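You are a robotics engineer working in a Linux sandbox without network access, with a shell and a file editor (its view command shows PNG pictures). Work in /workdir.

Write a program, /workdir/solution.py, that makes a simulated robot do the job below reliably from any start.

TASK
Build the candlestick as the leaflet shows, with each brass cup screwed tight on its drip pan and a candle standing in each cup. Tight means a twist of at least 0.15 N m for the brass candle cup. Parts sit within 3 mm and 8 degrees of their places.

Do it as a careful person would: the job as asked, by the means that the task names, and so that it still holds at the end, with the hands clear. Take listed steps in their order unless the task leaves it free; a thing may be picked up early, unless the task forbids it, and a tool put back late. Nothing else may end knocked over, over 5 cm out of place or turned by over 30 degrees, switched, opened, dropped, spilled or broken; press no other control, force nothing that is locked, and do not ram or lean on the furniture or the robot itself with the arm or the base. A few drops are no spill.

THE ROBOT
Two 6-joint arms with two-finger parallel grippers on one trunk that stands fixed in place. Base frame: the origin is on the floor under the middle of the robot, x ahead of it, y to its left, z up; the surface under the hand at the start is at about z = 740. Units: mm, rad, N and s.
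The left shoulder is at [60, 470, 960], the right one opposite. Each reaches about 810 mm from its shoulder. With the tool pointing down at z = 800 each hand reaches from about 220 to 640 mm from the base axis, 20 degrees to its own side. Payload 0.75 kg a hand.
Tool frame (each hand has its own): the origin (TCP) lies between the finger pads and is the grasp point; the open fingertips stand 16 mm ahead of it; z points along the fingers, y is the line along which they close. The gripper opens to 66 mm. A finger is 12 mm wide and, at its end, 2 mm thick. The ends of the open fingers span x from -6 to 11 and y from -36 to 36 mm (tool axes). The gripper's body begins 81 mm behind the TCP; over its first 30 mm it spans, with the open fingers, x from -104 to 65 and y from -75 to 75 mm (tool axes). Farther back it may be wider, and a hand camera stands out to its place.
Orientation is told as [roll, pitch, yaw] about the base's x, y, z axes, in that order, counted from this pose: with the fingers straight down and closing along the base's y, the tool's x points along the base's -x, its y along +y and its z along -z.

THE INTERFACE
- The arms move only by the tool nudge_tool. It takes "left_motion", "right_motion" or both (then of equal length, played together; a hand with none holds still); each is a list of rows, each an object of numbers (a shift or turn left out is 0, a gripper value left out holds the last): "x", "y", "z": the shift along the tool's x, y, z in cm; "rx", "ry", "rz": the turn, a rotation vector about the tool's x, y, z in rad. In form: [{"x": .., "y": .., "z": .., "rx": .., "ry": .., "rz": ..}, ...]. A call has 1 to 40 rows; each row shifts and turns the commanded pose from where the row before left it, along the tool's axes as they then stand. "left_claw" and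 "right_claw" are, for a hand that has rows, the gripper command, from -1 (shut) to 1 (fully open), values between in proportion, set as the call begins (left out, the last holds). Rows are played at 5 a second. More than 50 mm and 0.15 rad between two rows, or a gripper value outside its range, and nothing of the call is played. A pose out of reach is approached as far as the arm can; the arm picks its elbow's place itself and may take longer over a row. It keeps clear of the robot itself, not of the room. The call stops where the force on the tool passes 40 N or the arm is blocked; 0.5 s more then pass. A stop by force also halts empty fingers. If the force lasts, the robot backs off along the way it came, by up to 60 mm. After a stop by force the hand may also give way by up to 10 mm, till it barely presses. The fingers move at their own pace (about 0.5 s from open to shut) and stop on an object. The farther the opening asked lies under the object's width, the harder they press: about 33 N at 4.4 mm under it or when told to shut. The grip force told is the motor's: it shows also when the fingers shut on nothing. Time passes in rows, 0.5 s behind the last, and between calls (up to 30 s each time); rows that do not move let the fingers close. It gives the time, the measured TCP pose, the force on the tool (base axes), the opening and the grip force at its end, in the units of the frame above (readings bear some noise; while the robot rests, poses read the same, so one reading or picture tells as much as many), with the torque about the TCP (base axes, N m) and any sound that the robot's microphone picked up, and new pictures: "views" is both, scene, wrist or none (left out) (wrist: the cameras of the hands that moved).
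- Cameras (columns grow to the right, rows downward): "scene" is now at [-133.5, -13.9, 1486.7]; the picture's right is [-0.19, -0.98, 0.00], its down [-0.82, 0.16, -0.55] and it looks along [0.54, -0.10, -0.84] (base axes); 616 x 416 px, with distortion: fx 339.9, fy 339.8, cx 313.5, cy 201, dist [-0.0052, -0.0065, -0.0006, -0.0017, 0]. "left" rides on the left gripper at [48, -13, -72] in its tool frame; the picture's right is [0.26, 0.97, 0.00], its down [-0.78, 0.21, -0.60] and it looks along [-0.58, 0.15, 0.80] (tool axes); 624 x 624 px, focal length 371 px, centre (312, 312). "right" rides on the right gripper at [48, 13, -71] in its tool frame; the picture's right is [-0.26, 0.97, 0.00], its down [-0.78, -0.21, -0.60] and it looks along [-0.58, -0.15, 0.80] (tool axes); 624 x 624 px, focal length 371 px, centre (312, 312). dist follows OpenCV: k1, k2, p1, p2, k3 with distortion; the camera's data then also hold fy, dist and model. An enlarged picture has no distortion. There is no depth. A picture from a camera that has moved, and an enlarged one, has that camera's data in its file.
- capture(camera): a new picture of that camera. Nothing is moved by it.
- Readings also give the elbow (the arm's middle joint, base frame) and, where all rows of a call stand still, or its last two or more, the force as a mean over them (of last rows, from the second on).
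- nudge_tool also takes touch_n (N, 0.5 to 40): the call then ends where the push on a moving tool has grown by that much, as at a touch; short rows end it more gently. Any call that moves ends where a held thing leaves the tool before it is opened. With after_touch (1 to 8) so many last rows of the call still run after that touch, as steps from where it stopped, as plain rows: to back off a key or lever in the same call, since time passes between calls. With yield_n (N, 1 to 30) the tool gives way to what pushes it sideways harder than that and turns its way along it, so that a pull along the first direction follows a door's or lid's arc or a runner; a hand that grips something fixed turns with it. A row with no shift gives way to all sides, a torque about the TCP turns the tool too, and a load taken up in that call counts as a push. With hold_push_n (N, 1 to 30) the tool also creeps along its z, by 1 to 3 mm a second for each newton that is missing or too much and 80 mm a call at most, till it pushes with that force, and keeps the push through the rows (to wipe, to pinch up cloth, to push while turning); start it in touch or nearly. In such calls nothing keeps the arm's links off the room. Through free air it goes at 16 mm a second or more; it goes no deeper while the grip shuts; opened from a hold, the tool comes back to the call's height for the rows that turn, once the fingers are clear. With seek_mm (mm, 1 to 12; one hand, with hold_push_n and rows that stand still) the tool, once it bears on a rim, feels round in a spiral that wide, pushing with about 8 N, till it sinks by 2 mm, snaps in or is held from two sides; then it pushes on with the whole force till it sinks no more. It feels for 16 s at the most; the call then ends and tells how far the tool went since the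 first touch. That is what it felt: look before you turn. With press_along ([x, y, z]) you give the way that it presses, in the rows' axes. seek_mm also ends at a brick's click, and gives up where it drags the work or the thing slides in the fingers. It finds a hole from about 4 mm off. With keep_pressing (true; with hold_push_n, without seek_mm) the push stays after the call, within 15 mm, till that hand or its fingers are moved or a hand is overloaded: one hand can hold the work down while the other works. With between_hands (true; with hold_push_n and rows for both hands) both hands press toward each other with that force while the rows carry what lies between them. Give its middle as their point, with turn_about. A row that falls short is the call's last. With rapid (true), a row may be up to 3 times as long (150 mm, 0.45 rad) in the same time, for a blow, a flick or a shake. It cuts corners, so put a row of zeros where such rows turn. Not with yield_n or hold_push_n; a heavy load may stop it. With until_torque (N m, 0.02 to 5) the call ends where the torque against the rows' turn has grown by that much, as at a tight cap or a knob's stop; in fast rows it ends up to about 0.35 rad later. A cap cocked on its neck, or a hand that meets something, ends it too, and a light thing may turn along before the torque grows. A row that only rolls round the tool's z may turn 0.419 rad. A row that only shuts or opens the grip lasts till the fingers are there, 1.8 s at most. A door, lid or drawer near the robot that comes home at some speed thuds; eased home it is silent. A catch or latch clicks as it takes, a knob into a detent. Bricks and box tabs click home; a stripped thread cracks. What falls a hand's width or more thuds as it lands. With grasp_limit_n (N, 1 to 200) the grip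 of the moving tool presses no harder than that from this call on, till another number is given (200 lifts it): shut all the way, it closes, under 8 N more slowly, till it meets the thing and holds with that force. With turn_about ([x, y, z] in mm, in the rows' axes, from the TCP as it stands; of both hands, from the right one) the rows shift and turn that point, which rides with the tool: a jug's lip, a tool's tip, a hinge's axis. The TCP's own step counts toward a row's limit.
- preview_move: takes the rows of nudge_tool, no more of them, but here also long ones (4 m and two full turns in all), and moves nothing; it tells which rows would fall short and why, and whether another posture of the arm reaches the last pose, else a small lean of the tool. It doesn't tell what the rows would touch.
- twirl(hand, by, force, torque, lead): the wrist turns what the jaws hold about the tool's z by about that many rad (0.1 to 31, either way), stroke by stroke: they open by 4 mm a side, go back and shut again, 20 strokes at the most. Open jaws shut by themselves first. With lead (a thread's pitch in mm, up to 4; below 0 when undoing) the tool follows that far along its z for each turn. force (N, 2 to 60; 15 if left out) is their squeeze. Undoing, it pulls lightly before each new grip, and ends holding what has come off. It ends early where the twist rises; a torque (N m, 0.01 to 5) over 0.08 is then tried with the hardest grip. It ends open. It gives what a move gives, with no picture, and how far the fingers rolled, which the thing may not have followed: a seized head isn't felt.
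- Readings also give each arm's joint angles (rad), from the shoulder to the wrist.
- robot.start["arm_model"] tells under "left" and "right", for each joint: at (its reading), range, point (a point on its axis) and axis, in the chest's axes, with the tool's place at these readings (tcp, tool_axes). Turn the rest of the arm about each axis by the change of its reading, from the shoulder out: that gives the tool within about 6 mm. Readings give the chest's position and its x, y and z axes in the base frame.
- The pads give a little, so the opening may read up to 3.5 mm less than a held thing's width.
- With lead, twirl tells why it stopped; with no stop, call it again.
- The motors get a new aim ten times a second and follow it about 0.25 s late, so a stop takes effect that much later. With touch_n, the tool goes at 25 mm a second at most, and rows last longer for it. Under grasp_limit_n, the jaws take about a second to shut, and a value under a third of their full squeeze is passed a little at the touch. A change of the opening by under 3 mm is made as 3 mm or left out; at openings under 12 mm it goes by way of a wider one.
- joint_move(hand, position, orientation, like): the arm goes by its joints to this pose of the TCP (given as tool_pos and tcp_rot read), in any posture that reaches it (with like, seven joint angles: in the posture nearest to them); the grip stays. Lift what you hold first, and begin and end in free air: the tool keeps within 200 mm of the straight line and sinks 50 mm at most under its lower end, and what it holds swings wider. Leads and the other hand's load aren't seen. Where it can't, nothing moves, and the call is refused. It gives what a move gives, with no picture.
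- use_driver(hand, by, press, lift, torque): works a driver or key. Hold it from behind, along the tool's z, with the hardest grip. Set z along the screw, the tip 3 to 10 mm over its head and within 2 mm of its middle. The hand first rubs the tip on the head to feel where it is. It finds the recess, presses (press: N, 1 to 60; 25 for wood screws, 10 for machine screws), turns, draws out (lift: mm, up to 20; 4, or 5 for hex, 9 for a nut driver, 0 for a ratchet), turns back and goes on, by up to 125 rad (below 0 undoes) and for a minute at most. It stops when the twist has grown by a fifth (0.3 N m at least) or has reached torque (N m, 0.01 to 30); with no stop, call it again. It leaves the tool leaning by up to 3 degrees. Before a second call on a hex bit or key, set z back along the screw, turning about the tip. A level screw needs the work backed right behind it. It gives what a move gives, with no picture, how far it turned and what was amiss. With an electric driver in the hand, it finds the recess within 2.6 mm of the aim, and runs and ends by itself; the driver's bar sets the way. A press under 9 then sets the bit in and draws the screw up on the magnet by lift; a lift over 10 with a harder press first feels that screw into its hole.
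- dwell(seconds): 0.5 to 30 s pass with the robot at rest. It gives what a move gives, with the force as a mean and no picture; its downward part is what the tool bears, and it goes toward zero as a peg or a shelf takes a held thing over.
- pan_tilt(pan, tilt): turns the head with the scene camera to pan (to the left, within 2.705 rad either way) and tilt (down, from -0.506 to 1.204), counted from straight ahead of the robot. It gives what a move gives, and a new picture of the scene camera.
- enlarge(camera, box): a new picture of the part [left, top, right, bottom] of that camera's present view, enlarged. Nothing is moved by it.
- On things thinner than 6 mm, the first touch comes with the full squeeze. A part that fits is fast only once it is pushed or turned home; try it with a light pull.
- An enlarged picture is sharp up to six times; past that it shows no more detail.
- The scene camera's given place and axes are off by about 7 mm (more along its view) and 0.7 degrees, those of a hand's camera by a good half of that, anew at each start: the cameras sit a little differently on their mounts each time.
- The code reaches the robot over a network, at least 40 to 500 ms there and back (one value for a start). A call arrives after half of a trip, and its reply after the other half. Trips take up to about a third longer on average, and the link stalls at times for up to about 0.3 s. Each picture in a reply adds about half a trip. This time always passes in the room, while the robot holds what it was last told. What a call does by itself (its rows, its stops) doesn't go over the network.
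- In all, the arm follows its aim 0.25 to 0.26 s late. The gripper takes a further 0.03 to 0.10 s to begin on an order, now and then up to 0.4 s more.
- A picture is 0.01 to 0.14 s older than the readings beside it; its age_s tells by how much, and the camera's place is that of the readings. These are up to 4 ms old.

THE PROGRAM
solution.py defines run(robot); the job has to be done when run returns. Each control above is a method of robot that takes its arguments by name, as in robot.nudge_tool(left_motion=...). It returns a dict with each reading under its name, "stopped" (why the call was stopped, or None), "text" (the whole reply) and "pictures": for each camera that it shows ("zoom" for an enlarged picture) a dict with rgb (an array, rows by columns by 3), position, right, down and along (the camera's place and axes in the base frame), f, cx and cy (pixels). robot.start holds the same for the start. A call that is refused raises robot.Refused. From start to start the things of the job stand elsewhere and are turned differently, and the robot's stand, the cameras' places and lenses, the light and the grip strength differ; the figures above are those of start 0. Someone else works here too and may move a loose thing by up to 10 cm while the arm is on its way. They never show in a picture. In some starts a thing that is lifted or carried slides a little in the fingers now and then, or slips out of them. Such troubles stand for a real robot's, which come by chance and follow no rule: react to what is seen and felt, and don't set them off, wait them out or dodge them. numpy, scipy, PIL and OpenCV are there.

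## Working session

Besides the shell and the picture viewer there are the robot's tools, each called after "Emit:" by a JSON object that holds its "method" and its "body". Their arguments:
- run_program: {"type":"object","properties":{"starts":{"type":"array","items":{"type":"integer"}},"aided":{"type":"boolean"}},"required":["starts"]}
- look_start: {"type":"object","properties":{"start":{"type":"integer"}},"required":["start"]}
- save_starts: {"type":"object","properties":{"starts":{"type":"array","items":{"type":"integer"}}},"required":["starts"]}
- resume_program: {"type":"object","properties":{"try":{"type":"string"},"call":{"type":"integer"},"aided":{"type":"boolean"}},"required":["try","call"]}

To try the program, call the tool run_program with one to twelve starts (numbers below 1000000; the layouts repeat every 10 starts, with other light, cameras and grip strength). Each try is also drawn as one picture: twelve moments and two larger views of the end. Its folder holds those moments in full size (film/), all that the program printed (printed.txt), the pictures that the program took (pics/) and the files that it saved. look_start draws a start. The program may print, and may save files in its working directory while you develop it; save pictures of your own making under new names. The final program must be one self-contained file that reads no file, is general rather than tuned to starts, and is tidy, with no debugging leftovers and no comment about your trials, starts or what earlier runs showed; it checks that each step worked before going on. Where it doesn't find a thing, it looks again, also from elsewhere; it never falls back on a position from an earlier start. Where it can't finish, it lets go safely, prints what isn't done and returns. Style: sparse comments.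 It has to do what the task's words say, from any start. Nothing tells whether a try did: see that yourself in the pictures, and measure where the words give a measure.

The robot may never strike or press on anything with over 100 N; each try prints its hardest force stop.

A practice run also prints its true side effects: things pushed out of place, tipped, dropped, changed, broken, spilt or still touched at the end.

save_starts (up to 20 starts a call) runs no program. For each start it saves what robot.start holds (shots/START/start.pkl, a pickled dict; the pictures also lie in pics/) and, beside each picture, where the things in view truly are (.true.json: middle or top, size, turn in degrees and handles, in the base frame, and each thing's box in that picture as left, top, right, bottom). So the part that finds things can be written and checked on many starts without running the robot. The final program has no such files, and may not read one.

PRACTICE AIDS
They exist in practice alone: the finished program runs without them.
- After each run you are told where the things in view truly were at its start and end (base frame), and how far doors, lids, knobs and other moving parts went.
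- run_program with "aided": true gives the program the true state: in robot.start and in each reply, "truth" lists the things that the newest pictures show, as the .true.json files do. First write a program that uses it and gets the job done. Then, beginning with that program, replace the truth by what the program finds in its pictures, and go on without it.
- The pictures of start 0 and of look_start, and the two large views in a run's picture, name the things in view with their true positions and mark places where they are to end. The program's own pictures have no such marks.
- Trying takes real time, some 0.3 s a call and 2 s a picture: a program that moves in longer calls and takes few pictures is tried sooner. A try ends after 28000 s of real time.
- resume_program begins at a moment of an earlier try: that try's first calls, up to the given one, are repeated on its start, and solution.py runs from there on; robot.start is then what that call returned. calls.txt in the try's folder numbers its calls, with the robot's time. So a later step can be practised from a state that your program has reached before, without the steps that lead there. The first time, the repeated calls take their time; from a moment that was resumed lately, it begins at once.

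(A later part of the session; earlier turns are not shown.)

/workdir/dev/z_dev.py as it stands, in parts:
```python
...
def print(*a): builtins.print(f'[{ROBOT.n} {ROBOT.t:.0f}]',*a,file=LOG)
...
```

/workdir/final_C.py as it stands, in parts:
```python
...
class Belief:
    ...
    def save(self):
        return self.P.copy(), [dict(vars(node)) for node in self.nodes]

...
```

```bash
cd /workdir/dev; cat l_job.py k_plan.py
```

```text
# ---------------------------------------------------------------- the job

class Job(Planner):
    def __init__(self, robot):
        super().__init__(robot)
        self.inspected, self.dragged, self.squarings, self.square = set(), 0, 0, False

    def begin(self):
        for hand in self.hands:
            lifted = hand.line(hand.q, raised(hand, hand.T, 1050))
            hand.follow(np.vstack([lifted, hand.solve(self.parking(hand))]))
            self.parked.add(hand.name)
        self.map_table()
        for hand in self.hands:
            self.calibrate(hand)

    def calibrate(self, hand):
        side, checks = np.sign(SHOULDER[hand.name][1]), 0
        for x, y, turn, lean in ((400, 130, 0.0, 0.0), (420, 280, 1.3, -0.35), (400, 200, -1.5, -0.4)):
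            X = np.array([x, side * y, 985.0])
            goal = frame(X, rot_z(heading(X - SHOULDER[hand.name]) + side * turn) @ rot_y(lean) @ DOWNWARD)
            self.travel(hand, raised(hand, goal, 985), 44, look=True)
            checks += self.check_fingers(hand, self.picture(hand))
            self.look(hand)
        if not checks:
            raise Trouble("the %s camera does not see its fingers" % hand.name)

    # -- finding what is lost

    def survey(self):
        """Checks the loose parts with the scene camera, and looks for the lost ones."""
        for hand in self.hands:
            self.park(hand)
        view, before, armed = self.overview(), self.foot.T, bool(self.slots[2].part)
        colours = Colours(view)
        if armed:
            self.find_candlestick(view, colours)
        for part in self.loose() + [self.foot] * (self.foot.known and not armed):
            fit = self.measure(view, self.scene, part, least=0.4)
            part.known = fit.points < 25 or fit.share > 0.25
        self.adopt(view, self.scene, True, colours=colours)
        if not armed:
            self.keep_turn(before)
        for slot in self.slots[-5:]:
            if slot.done and self.foot.known:
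                slot.done = self.measure(view, self.scene, slot.part, least=0.4).share > 0.25 or slot in self.inspected
        self.doubtful = False

    def peer(self, X, turn=0.0, hand=None):
        """Brings a hand's camera over the point; gives that hand."""
        hand = hand or min(self.hands, key=lambda h: reach_of(h, X))
        az = heading(X - SHOULDER[hand.name]) + turn
        above = frame(X * (1, 1, 0) - 80 * flat(az) + UP * TABLE, rot_z(az) @ DOWNWARD)
        self.travel(hand, raised(hand, above, 1010 if self.slots[-5].part else 960), 66, look=True)
        return hand

    def search(self):
        last = [p.middle for p in self.lost() if p.T[2, 3] > 0]
        self.survey()
        places = [(X, turn) for turn in (0, 1.2) for X in last] + [(self.foot.middle, turn) for turn in (-1.2, 1.2) if self.foot.known]
        places += [(X, 0) for X in grid((620, 460, 300), (-330, -110, 110, 330), [TABLE])]
        for wary in (True, False):
            for X, turn in places:
                if self.lost():
                    hand = self.peer(X, turn)
                    self.look(hand)
                    self.adopt(self.view, hand.camera, True, np.clip([X[:2] - 220, X[:2] + 220], *BENCH), wary=wary)
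        if self.lost():
            self.missed.clear()
            self.unrest += 5
            raise Trouble("the %s is not found" % self.lost()[0].kind.name)
        if self.site is None:
            for hand in self.hands:
                self.park(hand)
            self.map_table()

    # -- working through the leaflet

    def foot_stands(self, hand):
        """Sees from above that the post is still where it was, before the hand comes down beside it."""
        expected = self.foot.middle
        if not self.look_for(self.peer(expected, hand=hand), self.foot):
            self.lose(self.foot, "is not where it was")
        return norm(self.foot.middle - expected) < 8

    def drag(self, hand, way):
        path = [hand.q]
        for T in way[1:]:
            path.extend(hand.line(path[-1], T @ inv(hand.held.local)))
        hand.follow(path, 0.3, free=False)

    def move_foot(self, hand, way):
        self.drag(hand, way)
        for _ in range(3):
            miss = (way[-1] - self.foot.T)[:3, 3] * (1, 1, 0)
            if norm(miss) > 4:
                hand.step(hand.posture(shifted(hand.T, miss), hand.q) - hand.q)
        self.dragged, self.post_felt = self.dragged + 1, True
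        self.leave(hand)

    def check_site(self):
        """Decides whether the foot stays where it stands; only a grip on its post tells well how it is turned."""
        foot_slot = self.slots[0]
        if self.slots[2].part:
            self.site = self.foot.T
        elif self.site is None or foot_slot.done and norm((self.foot.T - self.site)[:2, 3]) > 15:
            foot_slot.done = False
            self.choose_site()
        elif not self.post_felt and self.dragged < 6:
            foot_slot.done = False
        elif not foot_slot.done:
            self.keep_turn(self.site)
            able = all(self.screwers(self.foot.T).values())
            if able and (self.dragged > 2 or self.rehearse(self.foot.T, standing=True) < DEAD_END):
                self.site, foot_slot.done = self.foot.T, True
            elif norm((self.foot.T - self.site)[:2, 3]) < 10:
                self.choose_site()

    def inspect(self, slot):
        """Looks closely at a part that may not sit in its place, and finishes it or gives it up as loose."""
        part = slot.part
        self.inspected.add(slot)
        for turn in (0.0, 0.9, -0.9):
            part.loosen(variances(0.5, 0.5, 2, 0.02, 0.02, 0))
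            hand = self.peer(part.middle, turn)
            if self.look(hand, part):
                break
        else:
            self.check_candlestick()
            self.lose(slot.unmount(), "is not on the candlestick")
        if part.kind is CUP and rest_of(part.T) == UPRIGHT and norm(slot.offset(part)[:2]) < 9:
            hand = min(self.screwers(self.foot.T)[slot] or self.hands, key=lambda h: reach_of(h, part.middle))
            over = apply(part.T, UP * (CUP.height + 32))
            self.travel(hand, frame(over, rot_z(heading(over - SHOULDER[hand.name])) @ DOWNWARD), 40)
            self.tighten(hand, slot)
        elif slot.seated():
            slot.done = True
        else:
            slot.unmount()

    def carry_out(self, move):
        hand, part, slot = move.hand, move.part, move.slot
        if part is self.foot and not self.foot_stands(hand) or not self.pick(hand, part, move.grasp, move.dragging):
            self.unrest += 0.3
            return
        if part is self.foot:
            self.move_foot(hand, move.goal)
        elif move.dragging:
            self.drag(hand, tipping(rested(LONG, part.T)))
            self.leave(hand)
        elif slot is None:
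            self.set_down(hand, move.goal)
        else:
            try:
                (self.screw_on if part.kind is CUP else self.fit_on)(hand, slot, move.goal)
            finally:
                if not part.known and norm((part.T - slot.T)[:2, 3]) < 45:
                    slot.mount(part)
        self.unrest = 0.0

    def step(self):
        """Does the next piece of work; false when all is done."""
        for hand in self.hands:
            if self.unrest and hand.name not in self.parked:
                self.recover(hand)
        if self.lost() or self.doubtful:
            self.search()
        for slot in self.slots[1:]:
            if slot.part and not slot.done:
                self.inspect(slot)
        if all(slot.done for slot in self.slots):
            self.survey()
            return not all(slot.done for slot in self.slots)
        self.ground.refresh(self.scene.T, np.vstack([NOTHING] + [p.spheres for p in self.loose()]))
        if next(slot for slot in self.slots if not slot.done) is self.top_cup and self.squarings < 4:
            if not self.square or max(abs(self.slots[k].skew()) for k in (2, 4)) > 0.02:
                self.squarings, self.square = self.squarings + 1, False
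                self.square_arms()
                self.square, self.unrest = True, 0.0
                return True
        self.check_site()
        move = self.plan()
        if not move:
            self.site = self.site if self.slots[0].done else None
            self.doubtful = True
            for part in self.loose(next(slot.kind for slot in self.slots if not slot.done)):
                if (part.vague or self.unrest < 2) and not self.look_for(self.peer(part.middle), part):
                    self.missed += 2 * [(part.kind, part.T)]
            raise Trouble("no way is found to go on")
        self.carry_out(move)
        return True

    def resting_place(self, hand):
        """A place for the held part that the hand reaches well: where it came from, or near to there."""
        part, origin = hand.held, hand.origin
        places = self.spots(part, rest_of(origin))[0]
        if gap(spheres_at(part.kind, origin), self.obstacles(part)) > 0:
            places = np.concatenate([[origin], places])
        away = np.linalg.norm((places - origin)[:, :3, 3], axis=1)
        nearest = np.argsort(away)[:150]
        spins = turns(2, np.radians(ROUND[::2] if part.kind.symmetry != 2 else [0]))
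        places = (places[nearest, None] @ frames(np.zeros(3), spins)).reshape(-1, 4, 4)
        cost = rate(hand, places @ inv(part.local), hand.grasp, self.obstacles(part), 30 * UP, lenience=1)
        cost += np.repeat(away[nearest] / 50 + (self.unrest - 1) * self.random.random(len(nearest)), len(spins))
        return places[cost.argmin()] if np.isfinite(cost).any() else origin

    def recover(self, hand):
        """Frees a hand after a mishap; what it still holds goes back to the table."""
        if hand.held:
            hand.grip(0)
            self.feel_hold(hand)
        if hand.held and (hand.dragging or norm((hand.held.T - hand.origin)[:3, 3]) < 9):
            hand.ease()
            self.leave(hand)
        self.retreat(hand)
        if hand.held:
            self.set_down(hand, self.resting_place(hand))

    def work(self):
        troubles = 0
        for _ in range(130):
            try:
                if not self.step():
                    return
            except Trouble as trouble:
                print("Trying again: %s." % trouble)
                self.unrest, troubles = self.unrest + 1, troubles + 1
                if self.unrest > 9 or troubles > 20:
                    raise

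    def finish(self):
        """Sets down what is still held, takes the hands away and tells what is not done."""
        for hand in self.hands:
            for attempt in range(4 * (hand.name not in self.parked and self.ground is not None)):
                try:
                    if hand.held and attempt > 1:
                        hand.sink(np.zeros(3), hand.T[:3, 3] * (1, 1, 0) + UP * (TABLE + 18), 7)
                        self.let_go(hand)
                    self.recover(hand)
                    self.park(hand)
                    break
                except Exception as trouble:
                    print("While clearing the hands: %s." % trouble)
        missing = [slot.kind.name for slot in self.slots[1:] if not slot.done]
        print("Not done: %s." % ", ".join(missing) if missing else "The candlestick is built.")


def run(robot):
    job = Job(robot)
    try:
        job.begin()
        job.work()
    except Exception as trouble:
        print("Stopping: %s." % trouble)
    job.finish()

# ---------------------------------------------------------------- choosing the next move

class Move:
    """A part is taken with a grasp and set down at `goal`, dragged through the frames `goal`, or fitted into `slot`, turned by `goal`."""

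    def __init__(self, cost, hand=None, part=None, grasp=None, goal=None, slot=None):
        self.cost, self.hand, self.part, self.grasp, self.goal, self.slot = cost, hand, part, grasp, goal, slot
        self.dragging = np.ndim(goal) == 3

    def __bool__(self):
        return bool(np.isfinite(self.cost))

    def __lt__(self, other):
        return self.cost < other.cost


NO_MOVE = Move(np.inf)
DEAD_END = 1000.0


def reach_of(hand, X):
    return np.linalg.norm(np.asarray(X)[..., :2] - SHOULDER[hand.name][:2], axis=-1)


def placed(T, X):
    """The points X for each of the frames T."""
    return T[:, None, :3, 3] + np.atleast_2d(X)[:, :3] @ T[:, :3, :3].transpose(0, 2, 1)


class Planner(Skills):
    def __init__(self, robot):
        super().__init__(robot)
        self.site, self.reserved, self.unrest = None, {}, 0.0
        self.random = np.random.default_rng(0)

    def loose(self, *kinds):
        return [p for kind in kinds or (LONG, SHORT, CANDLE, BALL, SPACER, PAN, CUP) for p in self.of_kind(kind) if p.known and not p.mounted]

    def pick_costs(self, hand, part, grasps, spheres=None):
        G, spheres = part.T @ grasps.G, self.beside(part) if spheres is None else spheres
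        cost = rate(hand, G, grasps, spheres, hover_over(part.kind, G, part.T), lifting=False)
        slide = overload(hand, G, grasps) * np.isfinite(cost)
        if slide.any():
            way, free = slideway(hand, part, spheres)
            slid = frames(G[:, :3, 3] + np.minimum(slide, free)[:, None] * way, G[:, :3, :3])
            cost = np.where(slide > 0, np.maximum(cost, rate(hand, slid, grasps, spheres, 30 * UP, wanted=slide > 0)) + 0.7 + slide / 50, cost)
        return cost + self.unrest * self.random.random(len(cost))

    # -- where the candlestick is to stand

    def planned_spheres(self, site, kind):
        """The candlestick as it will be by the time that the last part of this kind is fetched."""
        last = max(i for i, slot in enumerate(self.slots) if slot.kind is kind) + (kind.count > 1)
        return np.vstack([spheres_at(slot.kind, slot.planned(site)) for slot in self.slots[:last]])

    def track_gap(self, kind, T, site):
        """By how much parts at the frames T keep out of the way of the foot and of the growing candlestick."""
        X, margin = placed(T, kind.spheres), kind.spheres[:, 3] + (26 if kind is CANDLE else 12)
        built = self.planned_spheres(site, kind)
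        way = built[built[:, 2] - built[:, 3] < TABLE + kind.height + 45][::2]
        if not self.slots[0].done:
            way = np.vstack([way, balls(np.linspace(self.foot.T[:3, 3], site[:3, 3], 12), 64)])
        return (flat_gaps(X, way).min(2) - margin).min(1)

    def way_gap(self, kind, T, site):
        """The same, with room for the hand that fetches them."""
        built = self.planned_spheres(site, kind)
        grip = apply(resting(kind, UPRIGHT), UP * (kind.grip[0] + kind.grip[1]))[2]
        access = np.where(built[:, 2] + built[:, 3] > grip + 62, 78, 30 + kind.grip[2] / 2)
        return np.minimum(self.track_gap(kind, T, site), (flat_gaps(placed(T, kind.shape.middle)[:, 0], built) - access).min(1))

    def screwers(self, site):
        """For each cup's place, the hands that can stand upright over it."""
< truncated lines 331-392 >
...nd, move.goal[-1] if move.dragging else move.goal)
            return total
        finally:
            for thing, state in saved:
                vars(thing).update(state)

    def drag_way(self, site):
        start = self.foot.T
        goal = site @ frame(R=rot_z(np.pi / 2 * np.round(heading(site[:3, :3].T @ start[:3, 0]) / (np.pi / 2))))
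        return np.array([blend(start, goal, s) for s in np.linspace(0, 1, 9)])

    def along(self, part, grasps, way, spheres, extra=0.0, slot=None):
        """The moves that take a part through these frames without lifting it."""
        moves = []
        for hand in self.hands:
            G = way[:, None] @ grasps.G
            q = hand.solve(G)
            spare = leeway(q).min(0)
            cost = np.where((spare > 0.02) & (np.abs(np.diff(q, axis=0)).max((0, 2)) < 0.45), 0.1 / (spare + 0.03), np.inf)
            cost += extra + self.unrest * self.random.random(len(cost))
            for step in (0, 8, 4, 2, 6):
                hover = hover_over(part.kind, G[step], way[step]) * (step in (0, 8))
                cost += 0.2 * rate(hand, G[step], grasps, spheres, hover, wanted=np.isfinite(cost))
            moves += [Move(cost[i], hand, part, grasps[i], way, slot) for i in np.flatnonzero(np.isfinite(cost))]
        return moves

    def drags(self, site, spheres):
        """The ways of sliding the foot to the site, the best first."""
        grasps = grasp_sets(FOOT, UPRIGHT)[0]
        extra = np.where((grasps.table[:, 2] < 90) & bool(self.slots[1].part), np.inf, (grasps.table[:, 2] / 60) ** 2)
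        return sorted(self.along(self.foot, grasps, self.drag_way(site), spheres, extra, self.slots[0]))

    def tip_up(self, part, T, spheres):
        """The best move that rolls the long arm upright by one of its studs, if it lies at T."""
        way = tipping(T)
        standing = spheres_at(LONG, way[-1])
        if gap(standing, spheres) < 4 or not self.ground.carries(standing[:, :3], 8).all():
            return NO_MOVE
        usual = grasp_sets(LONG, UPRIGHT)[0]
        taking = min([8] + [rate(hand, way[-1] @ usual.G, usual, spheres, 50 * UP, lifting=False).min() for hand in self.hands])
        return min((move for grasps in STUD_GRASPS for move in self.along(part, grasps, way, spheres, taking)), default=NO_MOVE)

    # -- clearing the site, standing cups up, bringing parts nearer

    def hands_for(self, part):
        """The hands that may fit the part; a cup has to stand where its hand can take it upright."""
        if part.kind is not CUP:
            return self.hands
        able = [hands for slot, hands in self.screwers(self.site).items() if slot.part is None]
        cups = sorted(self.loose(CUP), key=lambda p: -p.middle[1])
        for hand, order in zip(self.hands, (cups, cups[::-1])):
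            if order.index(part) < able.count([hand]):
                return [hand]
        return [hand for hand in self.hands if any(hand in hands for hands in able)] or self.hands

    def lack(self, part, T, hands, reach):
        """What is still to be done about a part at the frames T before it can be fitted."""
        beyond = np.min([reach_of(hand, placed(T, part.kind.shape.middle)[:, 0]) for hand in hands], 0) - reach
        lack = np.maximum(3.0 * (self.way_gap(part.kind, T, self.site) < 0), np.where(beyond > 0, 3.5 + beyond / 100, 0))
        return np.where(T[:, 2, 2] < -0.7, 12.0, np.where(T[:, 2, 2] < 0.7, 8.0, lack))

    def spots(self, part, rest):
        """Free places on the table, and how crowded each is."""
        kind, spheres = part.kind, self.obstacles(part)
        kept_free = [S for p, (T, S) in self.reserved.items() if p is not part and norm(p.T - T) < 15]
        X = grid(np.arange(235, 680, 18), np.arange(-430, 440, 18), [TABLE])
        X = X[self.ground.carries(X, 34) & (cKDTree(spheres[:, :2]).query(X[:, :2])[0] > 38)
              & (np.min([reach_of(h, X) for h in self.hands], 0) > 230)
              & (np.linalg.norm((X - part.middle)[:, :2], axis=1) > 25 * (rest == rest_of(part.T) == UPRIGHT))]
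        yaws = np.arange(8 + 8 * (rest == LYING)) * np.pi / 8 if kind.symmetry == 2 else np.arange(1 + 7 * (rest == LYING)) * np.pi / 4
        poses = np.array([resting(kind, rest, yaw=yaw) for yaw in yaws])
        X = X[::2 if len(yaws) > 1 else 1, None] * (1, 1, 0)
        T = frames(X + poses[:, :3, 3], poses[:, :3, :3]).reshape(-1, 4, 4)
        S = kind.spheres[::3] if len(kind.spheres) > 12 else kind.spheres
        S = np.vstack([S, S - (0, 0, 20, 0), S - (0, 0, 40, 0)]) if kind is PAN and rest == LYING else S
        points, tall = placed(T, S), spheres[:, 2] + spheres[:, 3] > TABLE + 50
        gaps = np.min([cKDTree(spheres[m, :2]).query(points[..., :2])[0] - extra for m, extra in ((~tall, 10), (tall, 18))], 0) - S[:, 3]
        ok = (gaps.min(1) > (14 if kind.symmetry == 2 else 22)) & self.ground.carries(points, 14).all(1)
        for room_needed in kept_free:
            ok &= (flat_gaps(points, room_needed).min(2) - S[:, 3]).min(1) > 0
        return T[ok], 2.5 * np.exp(-gaps.min(1)[ok] / 30) + 0.6 * ~self.ground.carries(T[ok, :3, 3], 65)

    def relay(self, part, hands, reach, sets, forced=False):
        """The best move that leaves the part better placed on the table."""
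        kind, rest_now = part.kind, rest_of(part.T)
        best = self.tip_up(part, part.T, self.obstacles(part)) if kind is LONG and rest_now == LYING else NO_MOVE
        picks = [(hand, grasps, self.pick_costs(hand, part, grasps)) for grasps in grasp_sets(kind, rest_now)[sets] for hand in self.hands]
        picks = [pick for pick in picks if np.isfinite(pick[2]).any()]
        spheres, now = self.obstacles(part), max(self.lack(part, part.T[None], hands, reach)[0], 7.0 * forced)
        for rest in {UPRIGHT: [UPRIGHT], LYING: [UPRIGHT, LYING], UPSIDE_DOWN: [LYING] * bool(kind.side)}[rest_now]:
            if best or not picks or kind is LONG and rest != rest_now:
                continue
            T, crowding = self.spots(part, rest)
            lack = self.lack(part, T, hands, reach)
            worth = np.where((lack < now - 0.4) | (rest == LYING), lack + crowding, np.inf)
            worth += np.linalg.norm(T[:, :3, 3] - part.T[:3, 3], axis=1) / 500
            worth += np.maximum(np.min([reach_of(hand, T[:, :3, 3]) for hand in hands], 0) - 520, 0) / 100
            if rest == LYING:
                worth += 3 * (self.track_gap(kind, T, self.site) < 0)
            for hand, grasps, first in picks:
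                families = grasps.families(2 * (kind.symmetry == 2))
                wanted = np.isin(families, families[first < first.min() + 1.5 + 3 * (len(families) < 700)])
                tried, hits = np.zeros((0, 4, 4)), 0
                for k in np.argsort(np.where(reach_of(hand, T[:, :3, 3]) < 730, worth, np.inf)):
                    if worth[k] + first.min() >= best.cost or hits > 5 or len(tried) > (400 if kind is LONG and rest == LYING else 90):
                        break
                    if (np.abs(tried - T[k]) * (60, 60, 60, 1)).max((1, 2), initial=0).min(initial=99) < 30:
                        continue
                    tried = np.concatenate([tried, T[k:k + 1]])
                    G = T[k] @ grasps.G
                    cost, i, j = best_pair(first, rate(hand, G, grasps, spheres, hover_over(kind, G, T[k]), wanted=wanted), families)
                    if rest == LYING and np.isfinite(cost):
                        cost += self.erecting_cost(part, T[k], spheres, hands)
                    if np.isfinite(cost):
                        best, hits = min(best, Move(cost + worth[k], hand, part, grasps[i], G[j] @ inv(grasps.G[i]))), hits + 1
        return best

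    def erecting_cost(self, part, T, spheres, hands):
        """How well a part that lies at T can be taken for standing it up; a pan on its edge falls upright by itself."""
        if part.kind in (PAN, LONG):
            return 0.0 if part.kind is PAN else self.tip_up(part, T, spheres).cost
        grasps = grasp_sets(part.kind, LYING)[0]
        steep = np.abs(grasps.table[:, 1]) < 60
        return min(rate(h, T @ grasps.G, grasps, spheres, 45 * UP, wanted=steep).min() + 2 * (h not in hands) for h in self.hands)

    def shift(self, part, sets=slice(None)):
        return self.relay(part, self.hands_for(part), 570 if part.kind is CUP else 2000, sets, forced=True)

    def unblock(self, part, tries, deeper=True):
        """Moves a loose part that is in the way of one of the tries (cost, hand, tool frames, opening), or one that hems such a part in."""
        near, rated = [p for p in self.loose() if p is not part], []
        for cost, hand, G, opening in tries:
            blockers = [p for p in near if room(hand, hand.solve(G), opening, p.spheres).min() < 4]
            rated.append((cost + 3 * len(blockers), blockers, G))
        tried = set()
        for _, blockers, G in sorted(rated, key=lambda r: r[0]):
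            self.reserved[part] = part.T, balls(placed(G, [(0, 0, 0), (0, 0, -90), (-70, 0, -120), (0, 0, -170)]).reshape(-1, 3), 85)
            for blocker in blockers if not tried.intersection(blockers) else ():
                move = self.shift(blocker, slice(1)) or self.shift(blocker, slice(1, None))
                if move:
                    return move
                tried.add(blocker)
        self.reserved.pop(part, None)
        return min((self.free(blocker, False) for blocker in near if blocker in tried and deeper and self.unrest), default=NO_MOVE)

    def free(self, part, deeper=True):
        """Moves a neighbour that keeps the hands from the part."""
        tries, fixed = [], self.obstacles(*self.loose())
        for extra, grasps in enumerate(grasp_sets(part.kind, rest_of(part.T))):
            for hand in self.hands:
                cost = self.pick_costs(hand, part, grasps, fixed)
                for i in np.argsort(cost)[:min(12, np.isfinite(cost).sum())]:
                    G = part.T @ grasps.G[i]
                    slide = overload(hand, G, grasps) * unit((SHOULDER[hand.name] - part.middle) * (1, 1, 0))
                    way = np.array([G, shifted(G, hover_over(part.kind, G, part.T)), shifted(G, 1.2 * slide)])
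                    tries.append((cost[i] + 2 * extra, hand, way, grasps.opening))
        return self.unblock(part, tries, deeper)

    def improve(self, wants, forced=False):
        """A move for the first of the wants (part, hands, reach) that can be met, by the plainest means."""
        for sets in (slice(1), slice(1, None), None):
            for part, hands, reach in wants:
                move = self.relay(part, hands, reach, sets, forced) if sets else self.free(part)
                if move:
                    return move
        return NO_MOVE

    def tidy(self):
        """A move towards a clear site with all cups upright, and then the foot's own move."""
        wants = [(p, self.hands_for(p), 570 if p.kind is CUP else 2000) for p in self.loose()]
        wants = [want for want in wants if self.lack(want[0], want[0].T[None], *want[1:])[0] > 0]
        move = self.improve(sorted(wants, key=lambda w: (w[0].kind is CUP) * (1000 * rest_of(w[0].T) + w[0].middle[0])))
        if move or any(self.track_gap(p.kind, p.T[None], self.site)[0] < -5 for p, _, _ in wants):
            return move
        moves = self.drags(self.site, self.obstacles(self.foot))
        if moves:
            return moves[0]
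        moves = self.drags(self.site, self.obstacles(self.foot, *self.loose()))[:12]
        return self.unblock(self.foot, [(m.cost, m.hand, m.goal[::2] @ m.grasp.G, m.grasp.opening) for m in moves])

    # -- building

    def place_costs(self, hand, slot, grasps, spheres, between):
        lift = {BALL: 36, LONG: 8}.get(slot.kind, 0)
        return rate(hand, slot.T @ frame(UP * lift) @ grasps.G, grasps, spheres, UP * (slot.entry + 24 - lift), between,
                    np.abs(grasps.table[:, 1]) < (1 if slot.kind is CUP else 46))

    def suited(self, slot):
        """The loose parts for a place; where either hand will do, cups that one hand needs elsewhere are kept back."""
        parts = self.loose(slot.kind)
        either = slot.kind is CUP and len(self.screwers(self.site)[slot]) > 1
        return [p for p in parts if not either or len(self.hands_for(p)) > 1] or parts

    def fitting(self, slots):
        """A move that fills one of these places, or that helps towards it."""
        kind, best, least, able = slots[0].kind, NO_MOVE, np.inf, []
        grasps, suited = grasp_sets(kind, UPRIGHT)[0], {slot: self.suited(slot) for slot in slots}
        parts = [p for p in self.loose(kind) if any(p in some for some in suited.values())]
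        picks = [(hand, p, self.pick_costs(hand, p, grasps)) for p in parts if rest_of(p.T) == UPRIGHT for hand in self.hands_for(p)]
        for slot in slots:
            costs = {hand: self.place_costs(hand, slot, grasps, *self.around(slot.T)) for hand in self.hands}
            costs = {hand: cost for hand, cost in costs.items() if np.isfinite(cost).any()}
            able += list(costs)
            for hand, part, first in (pick for pick in picks if pick[0] in costs and pick[1] in suited[slot]):
                cost, i, j = best_pair(first, costs[hand], grasps.families(kind.symmetry))
                order = slot.T[2, 3] / 12 - reach_of(hand, slot.T[:3, 3]) / 40 + 10 * len(costs) * (kind is CUP) + 0.3 * (hand.name in self.parked)
                if cost + order < least:
                    on_axis = frame(hand.flange.local[:3, 3] * (1, 1, 0) * (kind is CUP))
                    best = Move(cost, hand, part, grasps[i]._replace(G=grasps.G[i] @ on_axis), (grasps.G[j] @ inv(grasps.G[i]))[:3, :3], slot)
                    least = cost + order
        if best:
            return best
        wants = [(p, [hand for hand in self.hands_for(p) if hand in able], 540) for p in parts]
        wants = [want for want in wants if want[1]]
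        return self.improve(wants) or self.improve(wants, forced=True) or self.clear_slot(slots, grasps)

    def clear_slot(self, slots, grasps):
        """Moves a loose part that keeps the hands from the candlestick."""
        tries = []
        for slot in slots:
            for hand in self.hands:
                cost = self.place_costs(hand, slot, grasps, *self.around(slot.T, *self.loose()))
                tries += [(cost[i], hand, slot.T @ grasps.G[i:i + 1], grasps.opening) for i in np.argsort(cost)[:min(8, np.isfinite(cost).sum())]]
        return self.unblock(self.foot, tries)

    def plan(self):
        for part in self.loose():
            if part.perched:
                return self.shift(part) or self.free(part)
        open_slots = [slot for slot in self.slots if not slot.done]
        like = [slot for slot in open_slots if slot.kind is open_slots[0].kind]
        if like[0].kind is FOOT:
            return self.tidy()
        return self.fitting([slot for slot in like if slot is not self.top_cup] or like)
```

```bash
cd /workdir; python3 -c "
from PIL import Image
im=Image.open('runs/040_start300/film.png'); print(im.size)
im=Image.open('runs/040_start300/film/11_2061s.png'); print(im.size)
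"
```

```text
(1280, 1000)
(640, 400)
```

View /workdir/runs/040_start304/film.png

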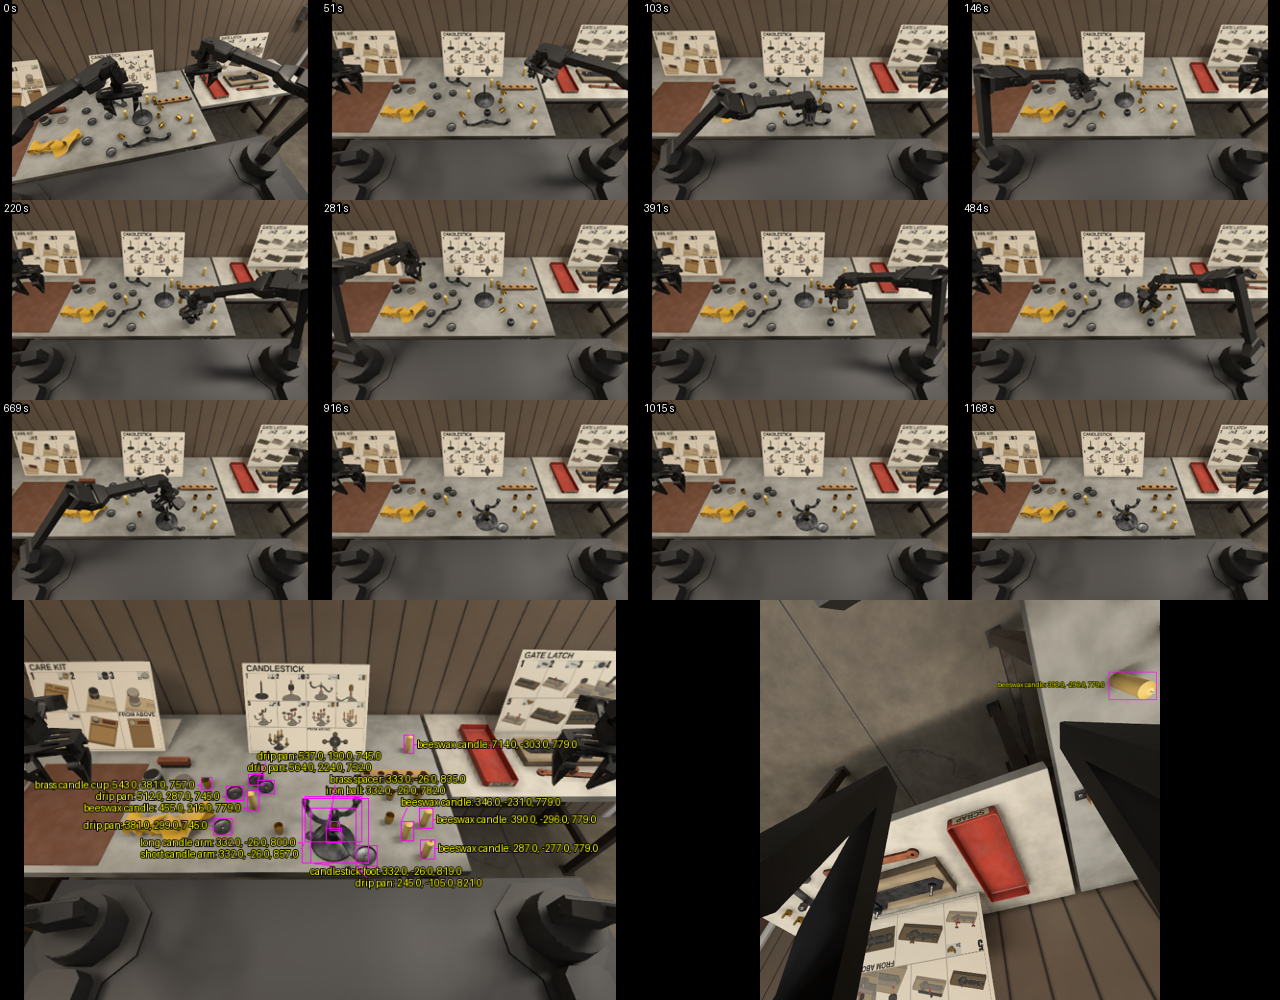

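```bash
cd /workdir; python3 -c "
from PIL import Image, ImageDraw
import glob
tiles=[]
for s in range(300,312):
    im=Image.open('runs/040_start%d/film.png'%s).convert('RGB')
    t=im.crop((0,600,1280,1000)); ImageDraw.Draw(t).text((5,380),str(s),fill=(255,0,0)); tiles.append(t)
for k in range(3):
    o=Image.new('RGB',(1280,1600))
    for i in range(4): o.paste(tiles[4*k+i],(0,400*i))
    o.save('end_sheet%d.png'%k)
"; tail -40 runs/040_start304/calls.txt | cut -c1-150; ls runs/040_start304/pics | wc -l
```

```text
504 1044.5 s nudge_tool
505 1047.6 s nudge_tool
506 1051.4 s nudge_tool
507 1055.0 s nudge_tool
508 1057.5 s nudge_tool
509 1060.6 s nudge_tool
510 1062.8 s nudge_tool
511 1065.8 s nudge_tool
512 1069.1 s nudge_tool
513 1072.3 s nudge_tool
514 1074.9 s nudge_tool
515 1077.3 s nudge_tool
516 1079.5 s nudge_tool
517 1082.6 s nudge_tool
518 1086.5 s nudge_tool
519 1089.5 s nudge_tool
520 1092.2 s nudge_tool
521 1095.6 s nudge_tool
522 1098.9 s nudge_tool
523 1102.8 s nudge_tool
524 1106.8 s nudge_tool
525 1112.9 s nudge_tool
526 1118.1 s nudge_tool
527 1121.0 s nudge_tool
528 1124.7 s nudge_tool
529 1128.3 s nudge_tool
530 1130.9 s nudge_tool
531 1134.0 s nudge_tool
532 1136.2 s nudge_tool
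533 1139.1 s nudge_tool
534 1142.4 s nudge_tool
535 1145.6 s nudge_tool
536 1148.2 s nudge_tool
537 1150.6 s nudge_tool
538 1152.8 s nudge_tool
539 1155.8 s nudge_tool
540 1159.6 s nudge_tool
541 1162.6 s nudge_tool
542 1165.4 s nudge_tool
543 1168.1 s nudge_tool
330
```

View /workdir/end_sheet0.png

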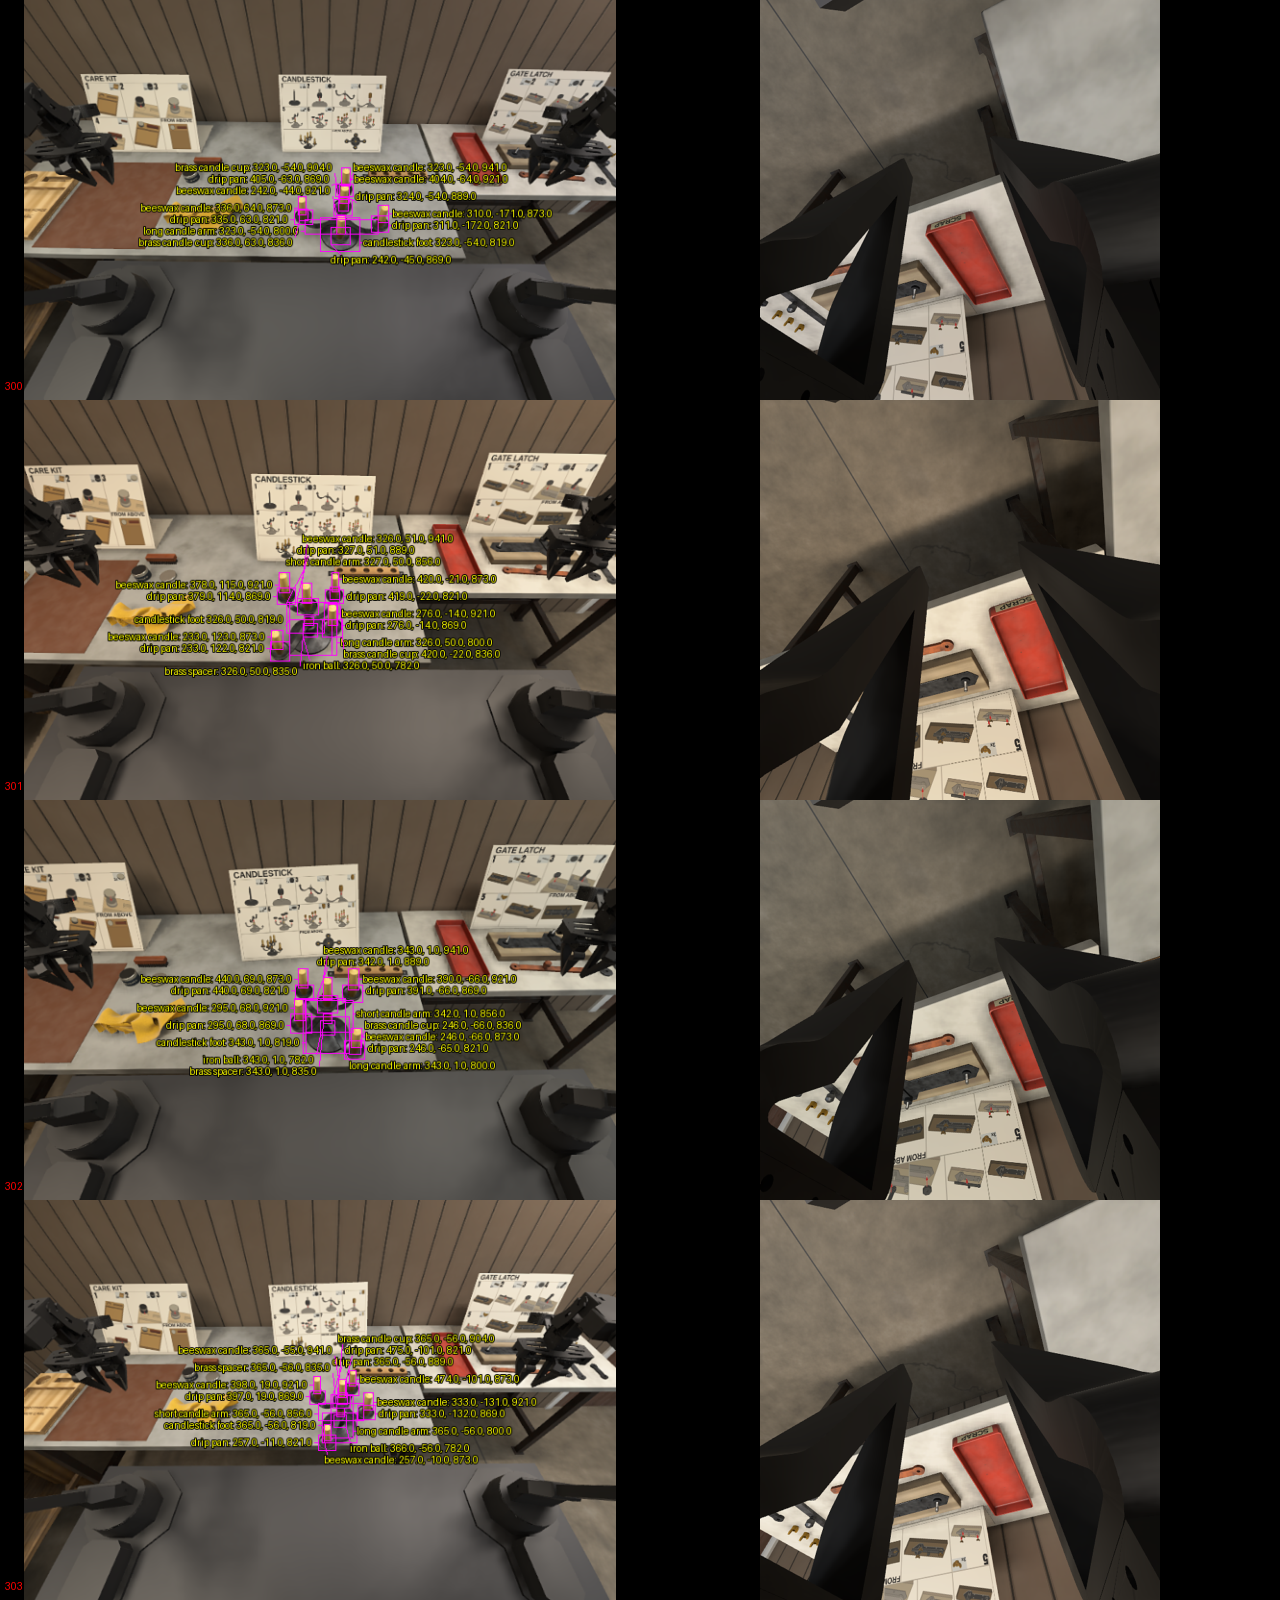

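```bash
cd /workdir; ls runs/040_start304/pics | grep png | tail -90 | tr '\n' ' '; grep -n -v nudge_tool runs/040_start304/calls.txt | tail -40 | tr '\n' ';'
```

```text
376_right.png 378_right.png 405_right.png 408_left.png 417_left.png 419_left.png 447_left.png 449_left.png 455_left.png 457_left.png 473_left.png 475_left.png 477_left.png 484_left.png 487_zoom.png 488_zoom.png 489_zoom.png 490_zoom.png 491_zoom.png 492_zoom.png 493_left.png 495_left.png 497_right.png 498_right.png 499_right.png 500_right.png 502_left.png 503_left.png 505_right.png 506_right.png 509_left.png 510_left.png 512_right.png 513_right.png 515_left.png 516_left.png 517_left.png 518_left.png 520_right.png 521_right.png 522_right.png 524_right.png 526_left.png 527_left.png 529_right.png 530_right.png 532_left.png 533_left.png 535_right.png 536_right.png 538_left.png 539_left.png 541_zoom.png 542_zoom.png 543_zoom.png 545_zoom.png 546_zoom.png 547_zoom.png 548_left.png 549_left.png 551_right.png 552_right.png 553_right.png 554_right.png 556_left.png 557_left.png 559_right.png 560_right.png 563_left.png 564_left.png 566_right.png 567_right.png 569_left.png 570_left.png 571_left.png 572_left.png 574_right.png 575_right.png 576_right.png 577_right.png 579_left.png 581_left.png 583_right.png 584_right.png 586_left.png 587_left.png 589_right.png 590_right.png 592_left.png 593_left.png 3:3 6.9 s pan_tilt;4:4 7.0 s enlarge;5:5 7.1 s enlarge;6:6 7.3 s enlarge;7:7 7.4 s enlarge;8:8 7.5 s enlarge;9:9 7.7 s enlarge;11:11 27.4 s capture;13:13 31.7 s capture;15:15 37.9 s capture;18:18 46.4 s capture;20:20 50.8 s capture;22:22 57.0 s capture;428:428 835.4 s capture;442:442 861.4 s enlarge;443:443 861.5 s enlarge;444:444 861.6 s enlarge;445:445 861.8 s enlarge;446:446 861.9 s enlarge;447:447 862.1 s enlarge;493:493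 1014.8 s enlarge;494:494 1015.0 s enlarge;495:495 1015.1 s enlarge;496:496 1015.3 s enlarge;497:497 1015.4 s enlarge;498:498 1015.5 s enlarge;
```

View /workdir/end_sheet1.png

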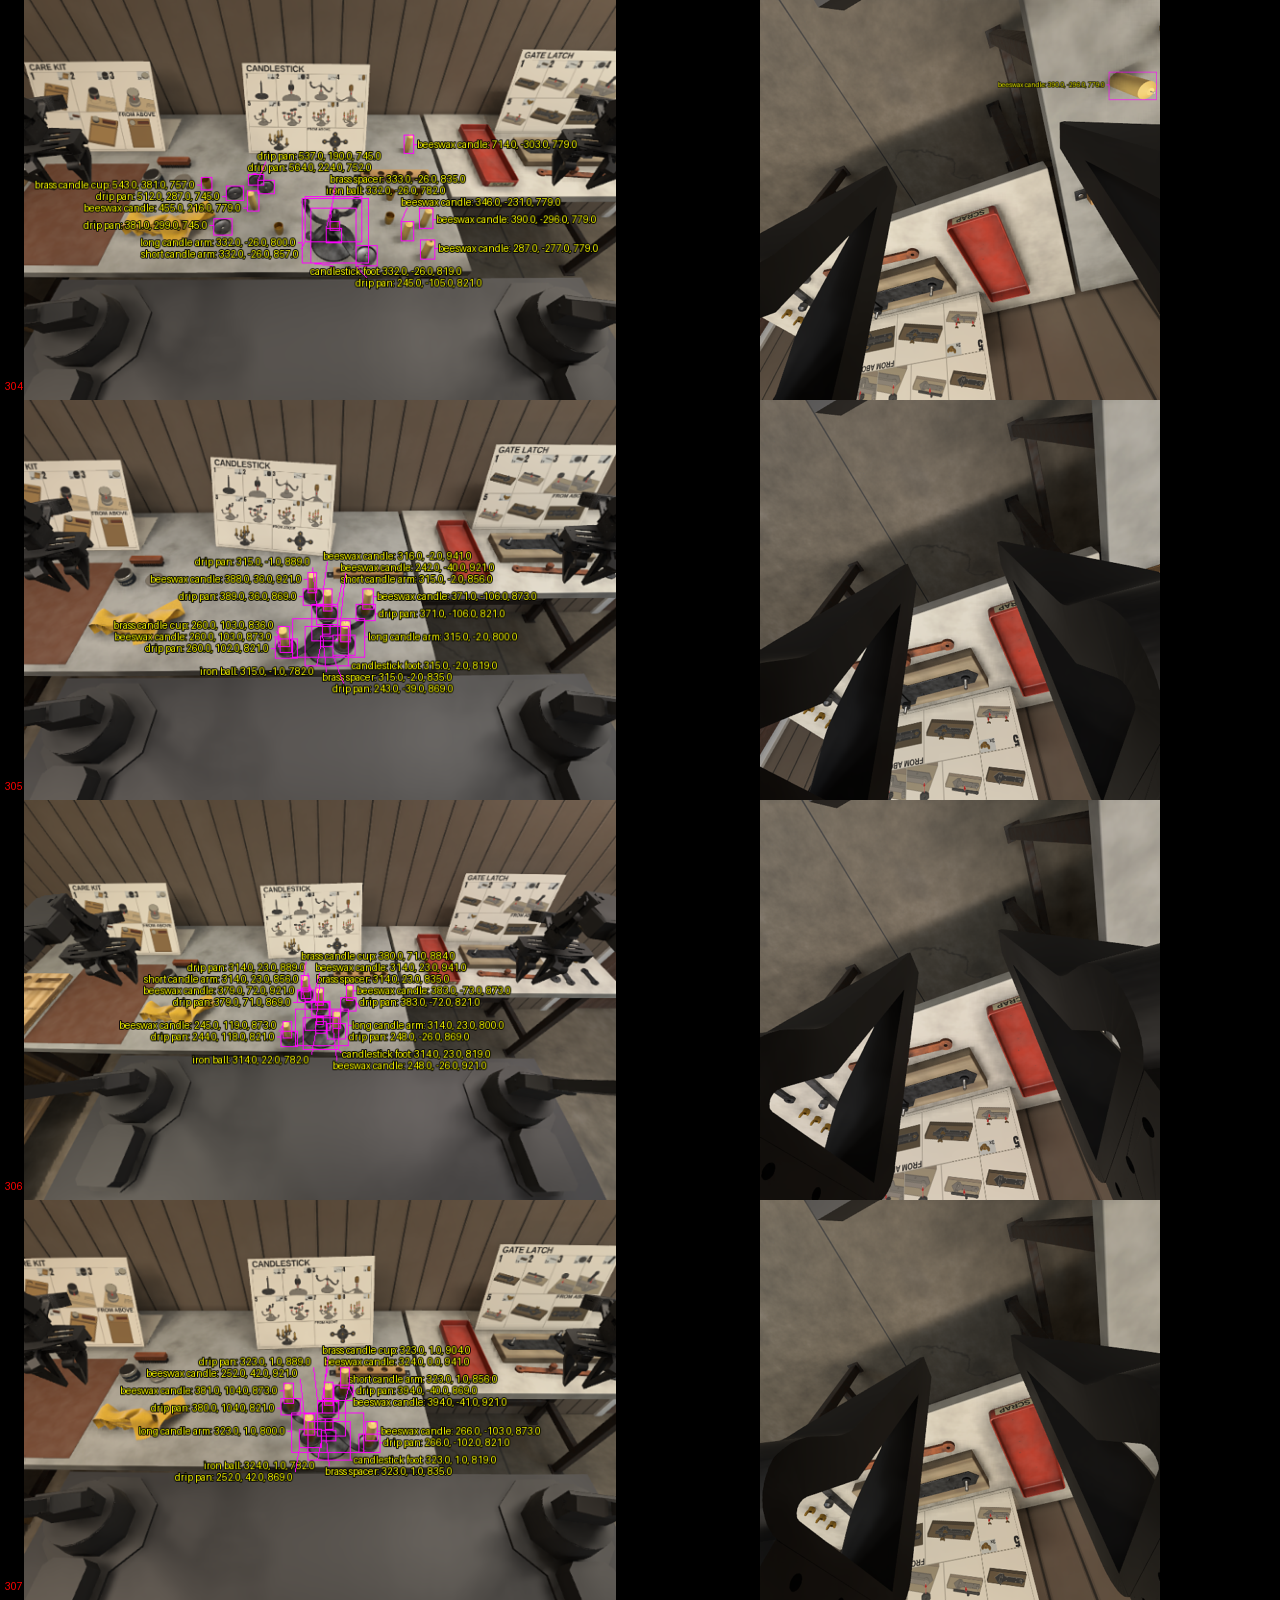

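View /workdir/end_sheet2.png

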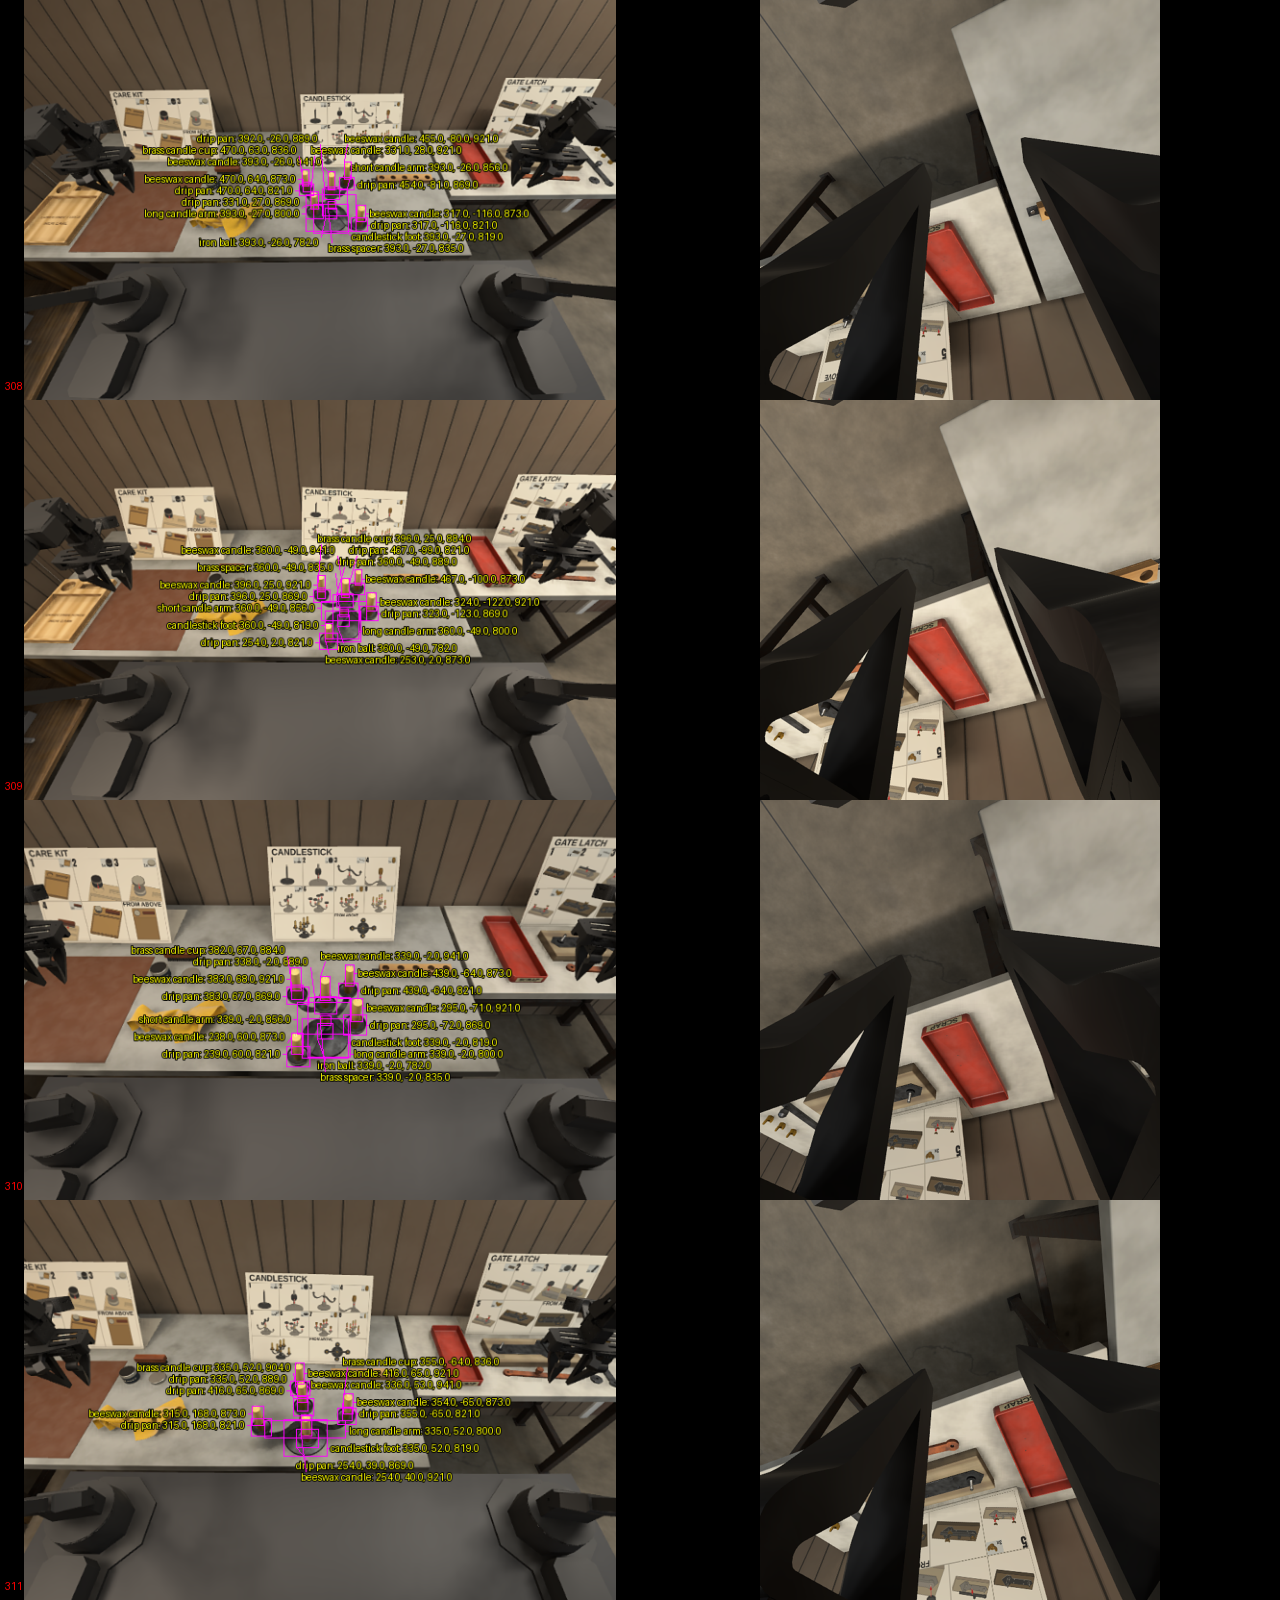

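```bash
cd /workdir; python3 -c "
from PIL import Image, ImageDraw
names='484_left 493_left 495_left 502_left 503_left 515_left 516_left 517_left 518_left'.split()
o=Image.new('RGB',(1872,1872))
for i,n in enumerate(names):
    t=Image.open('runs/040_start304/pics/%s.png'%n).convert('RGB'); ImageDraw.Draw(t).text((5,5),n,fill=(255,0,0)); o.paste(t,(624*(i%3),624*(i//3)))
o.resize((1500,1500)).save('pp_sheet.png')
"
```

```text
(no output)
```

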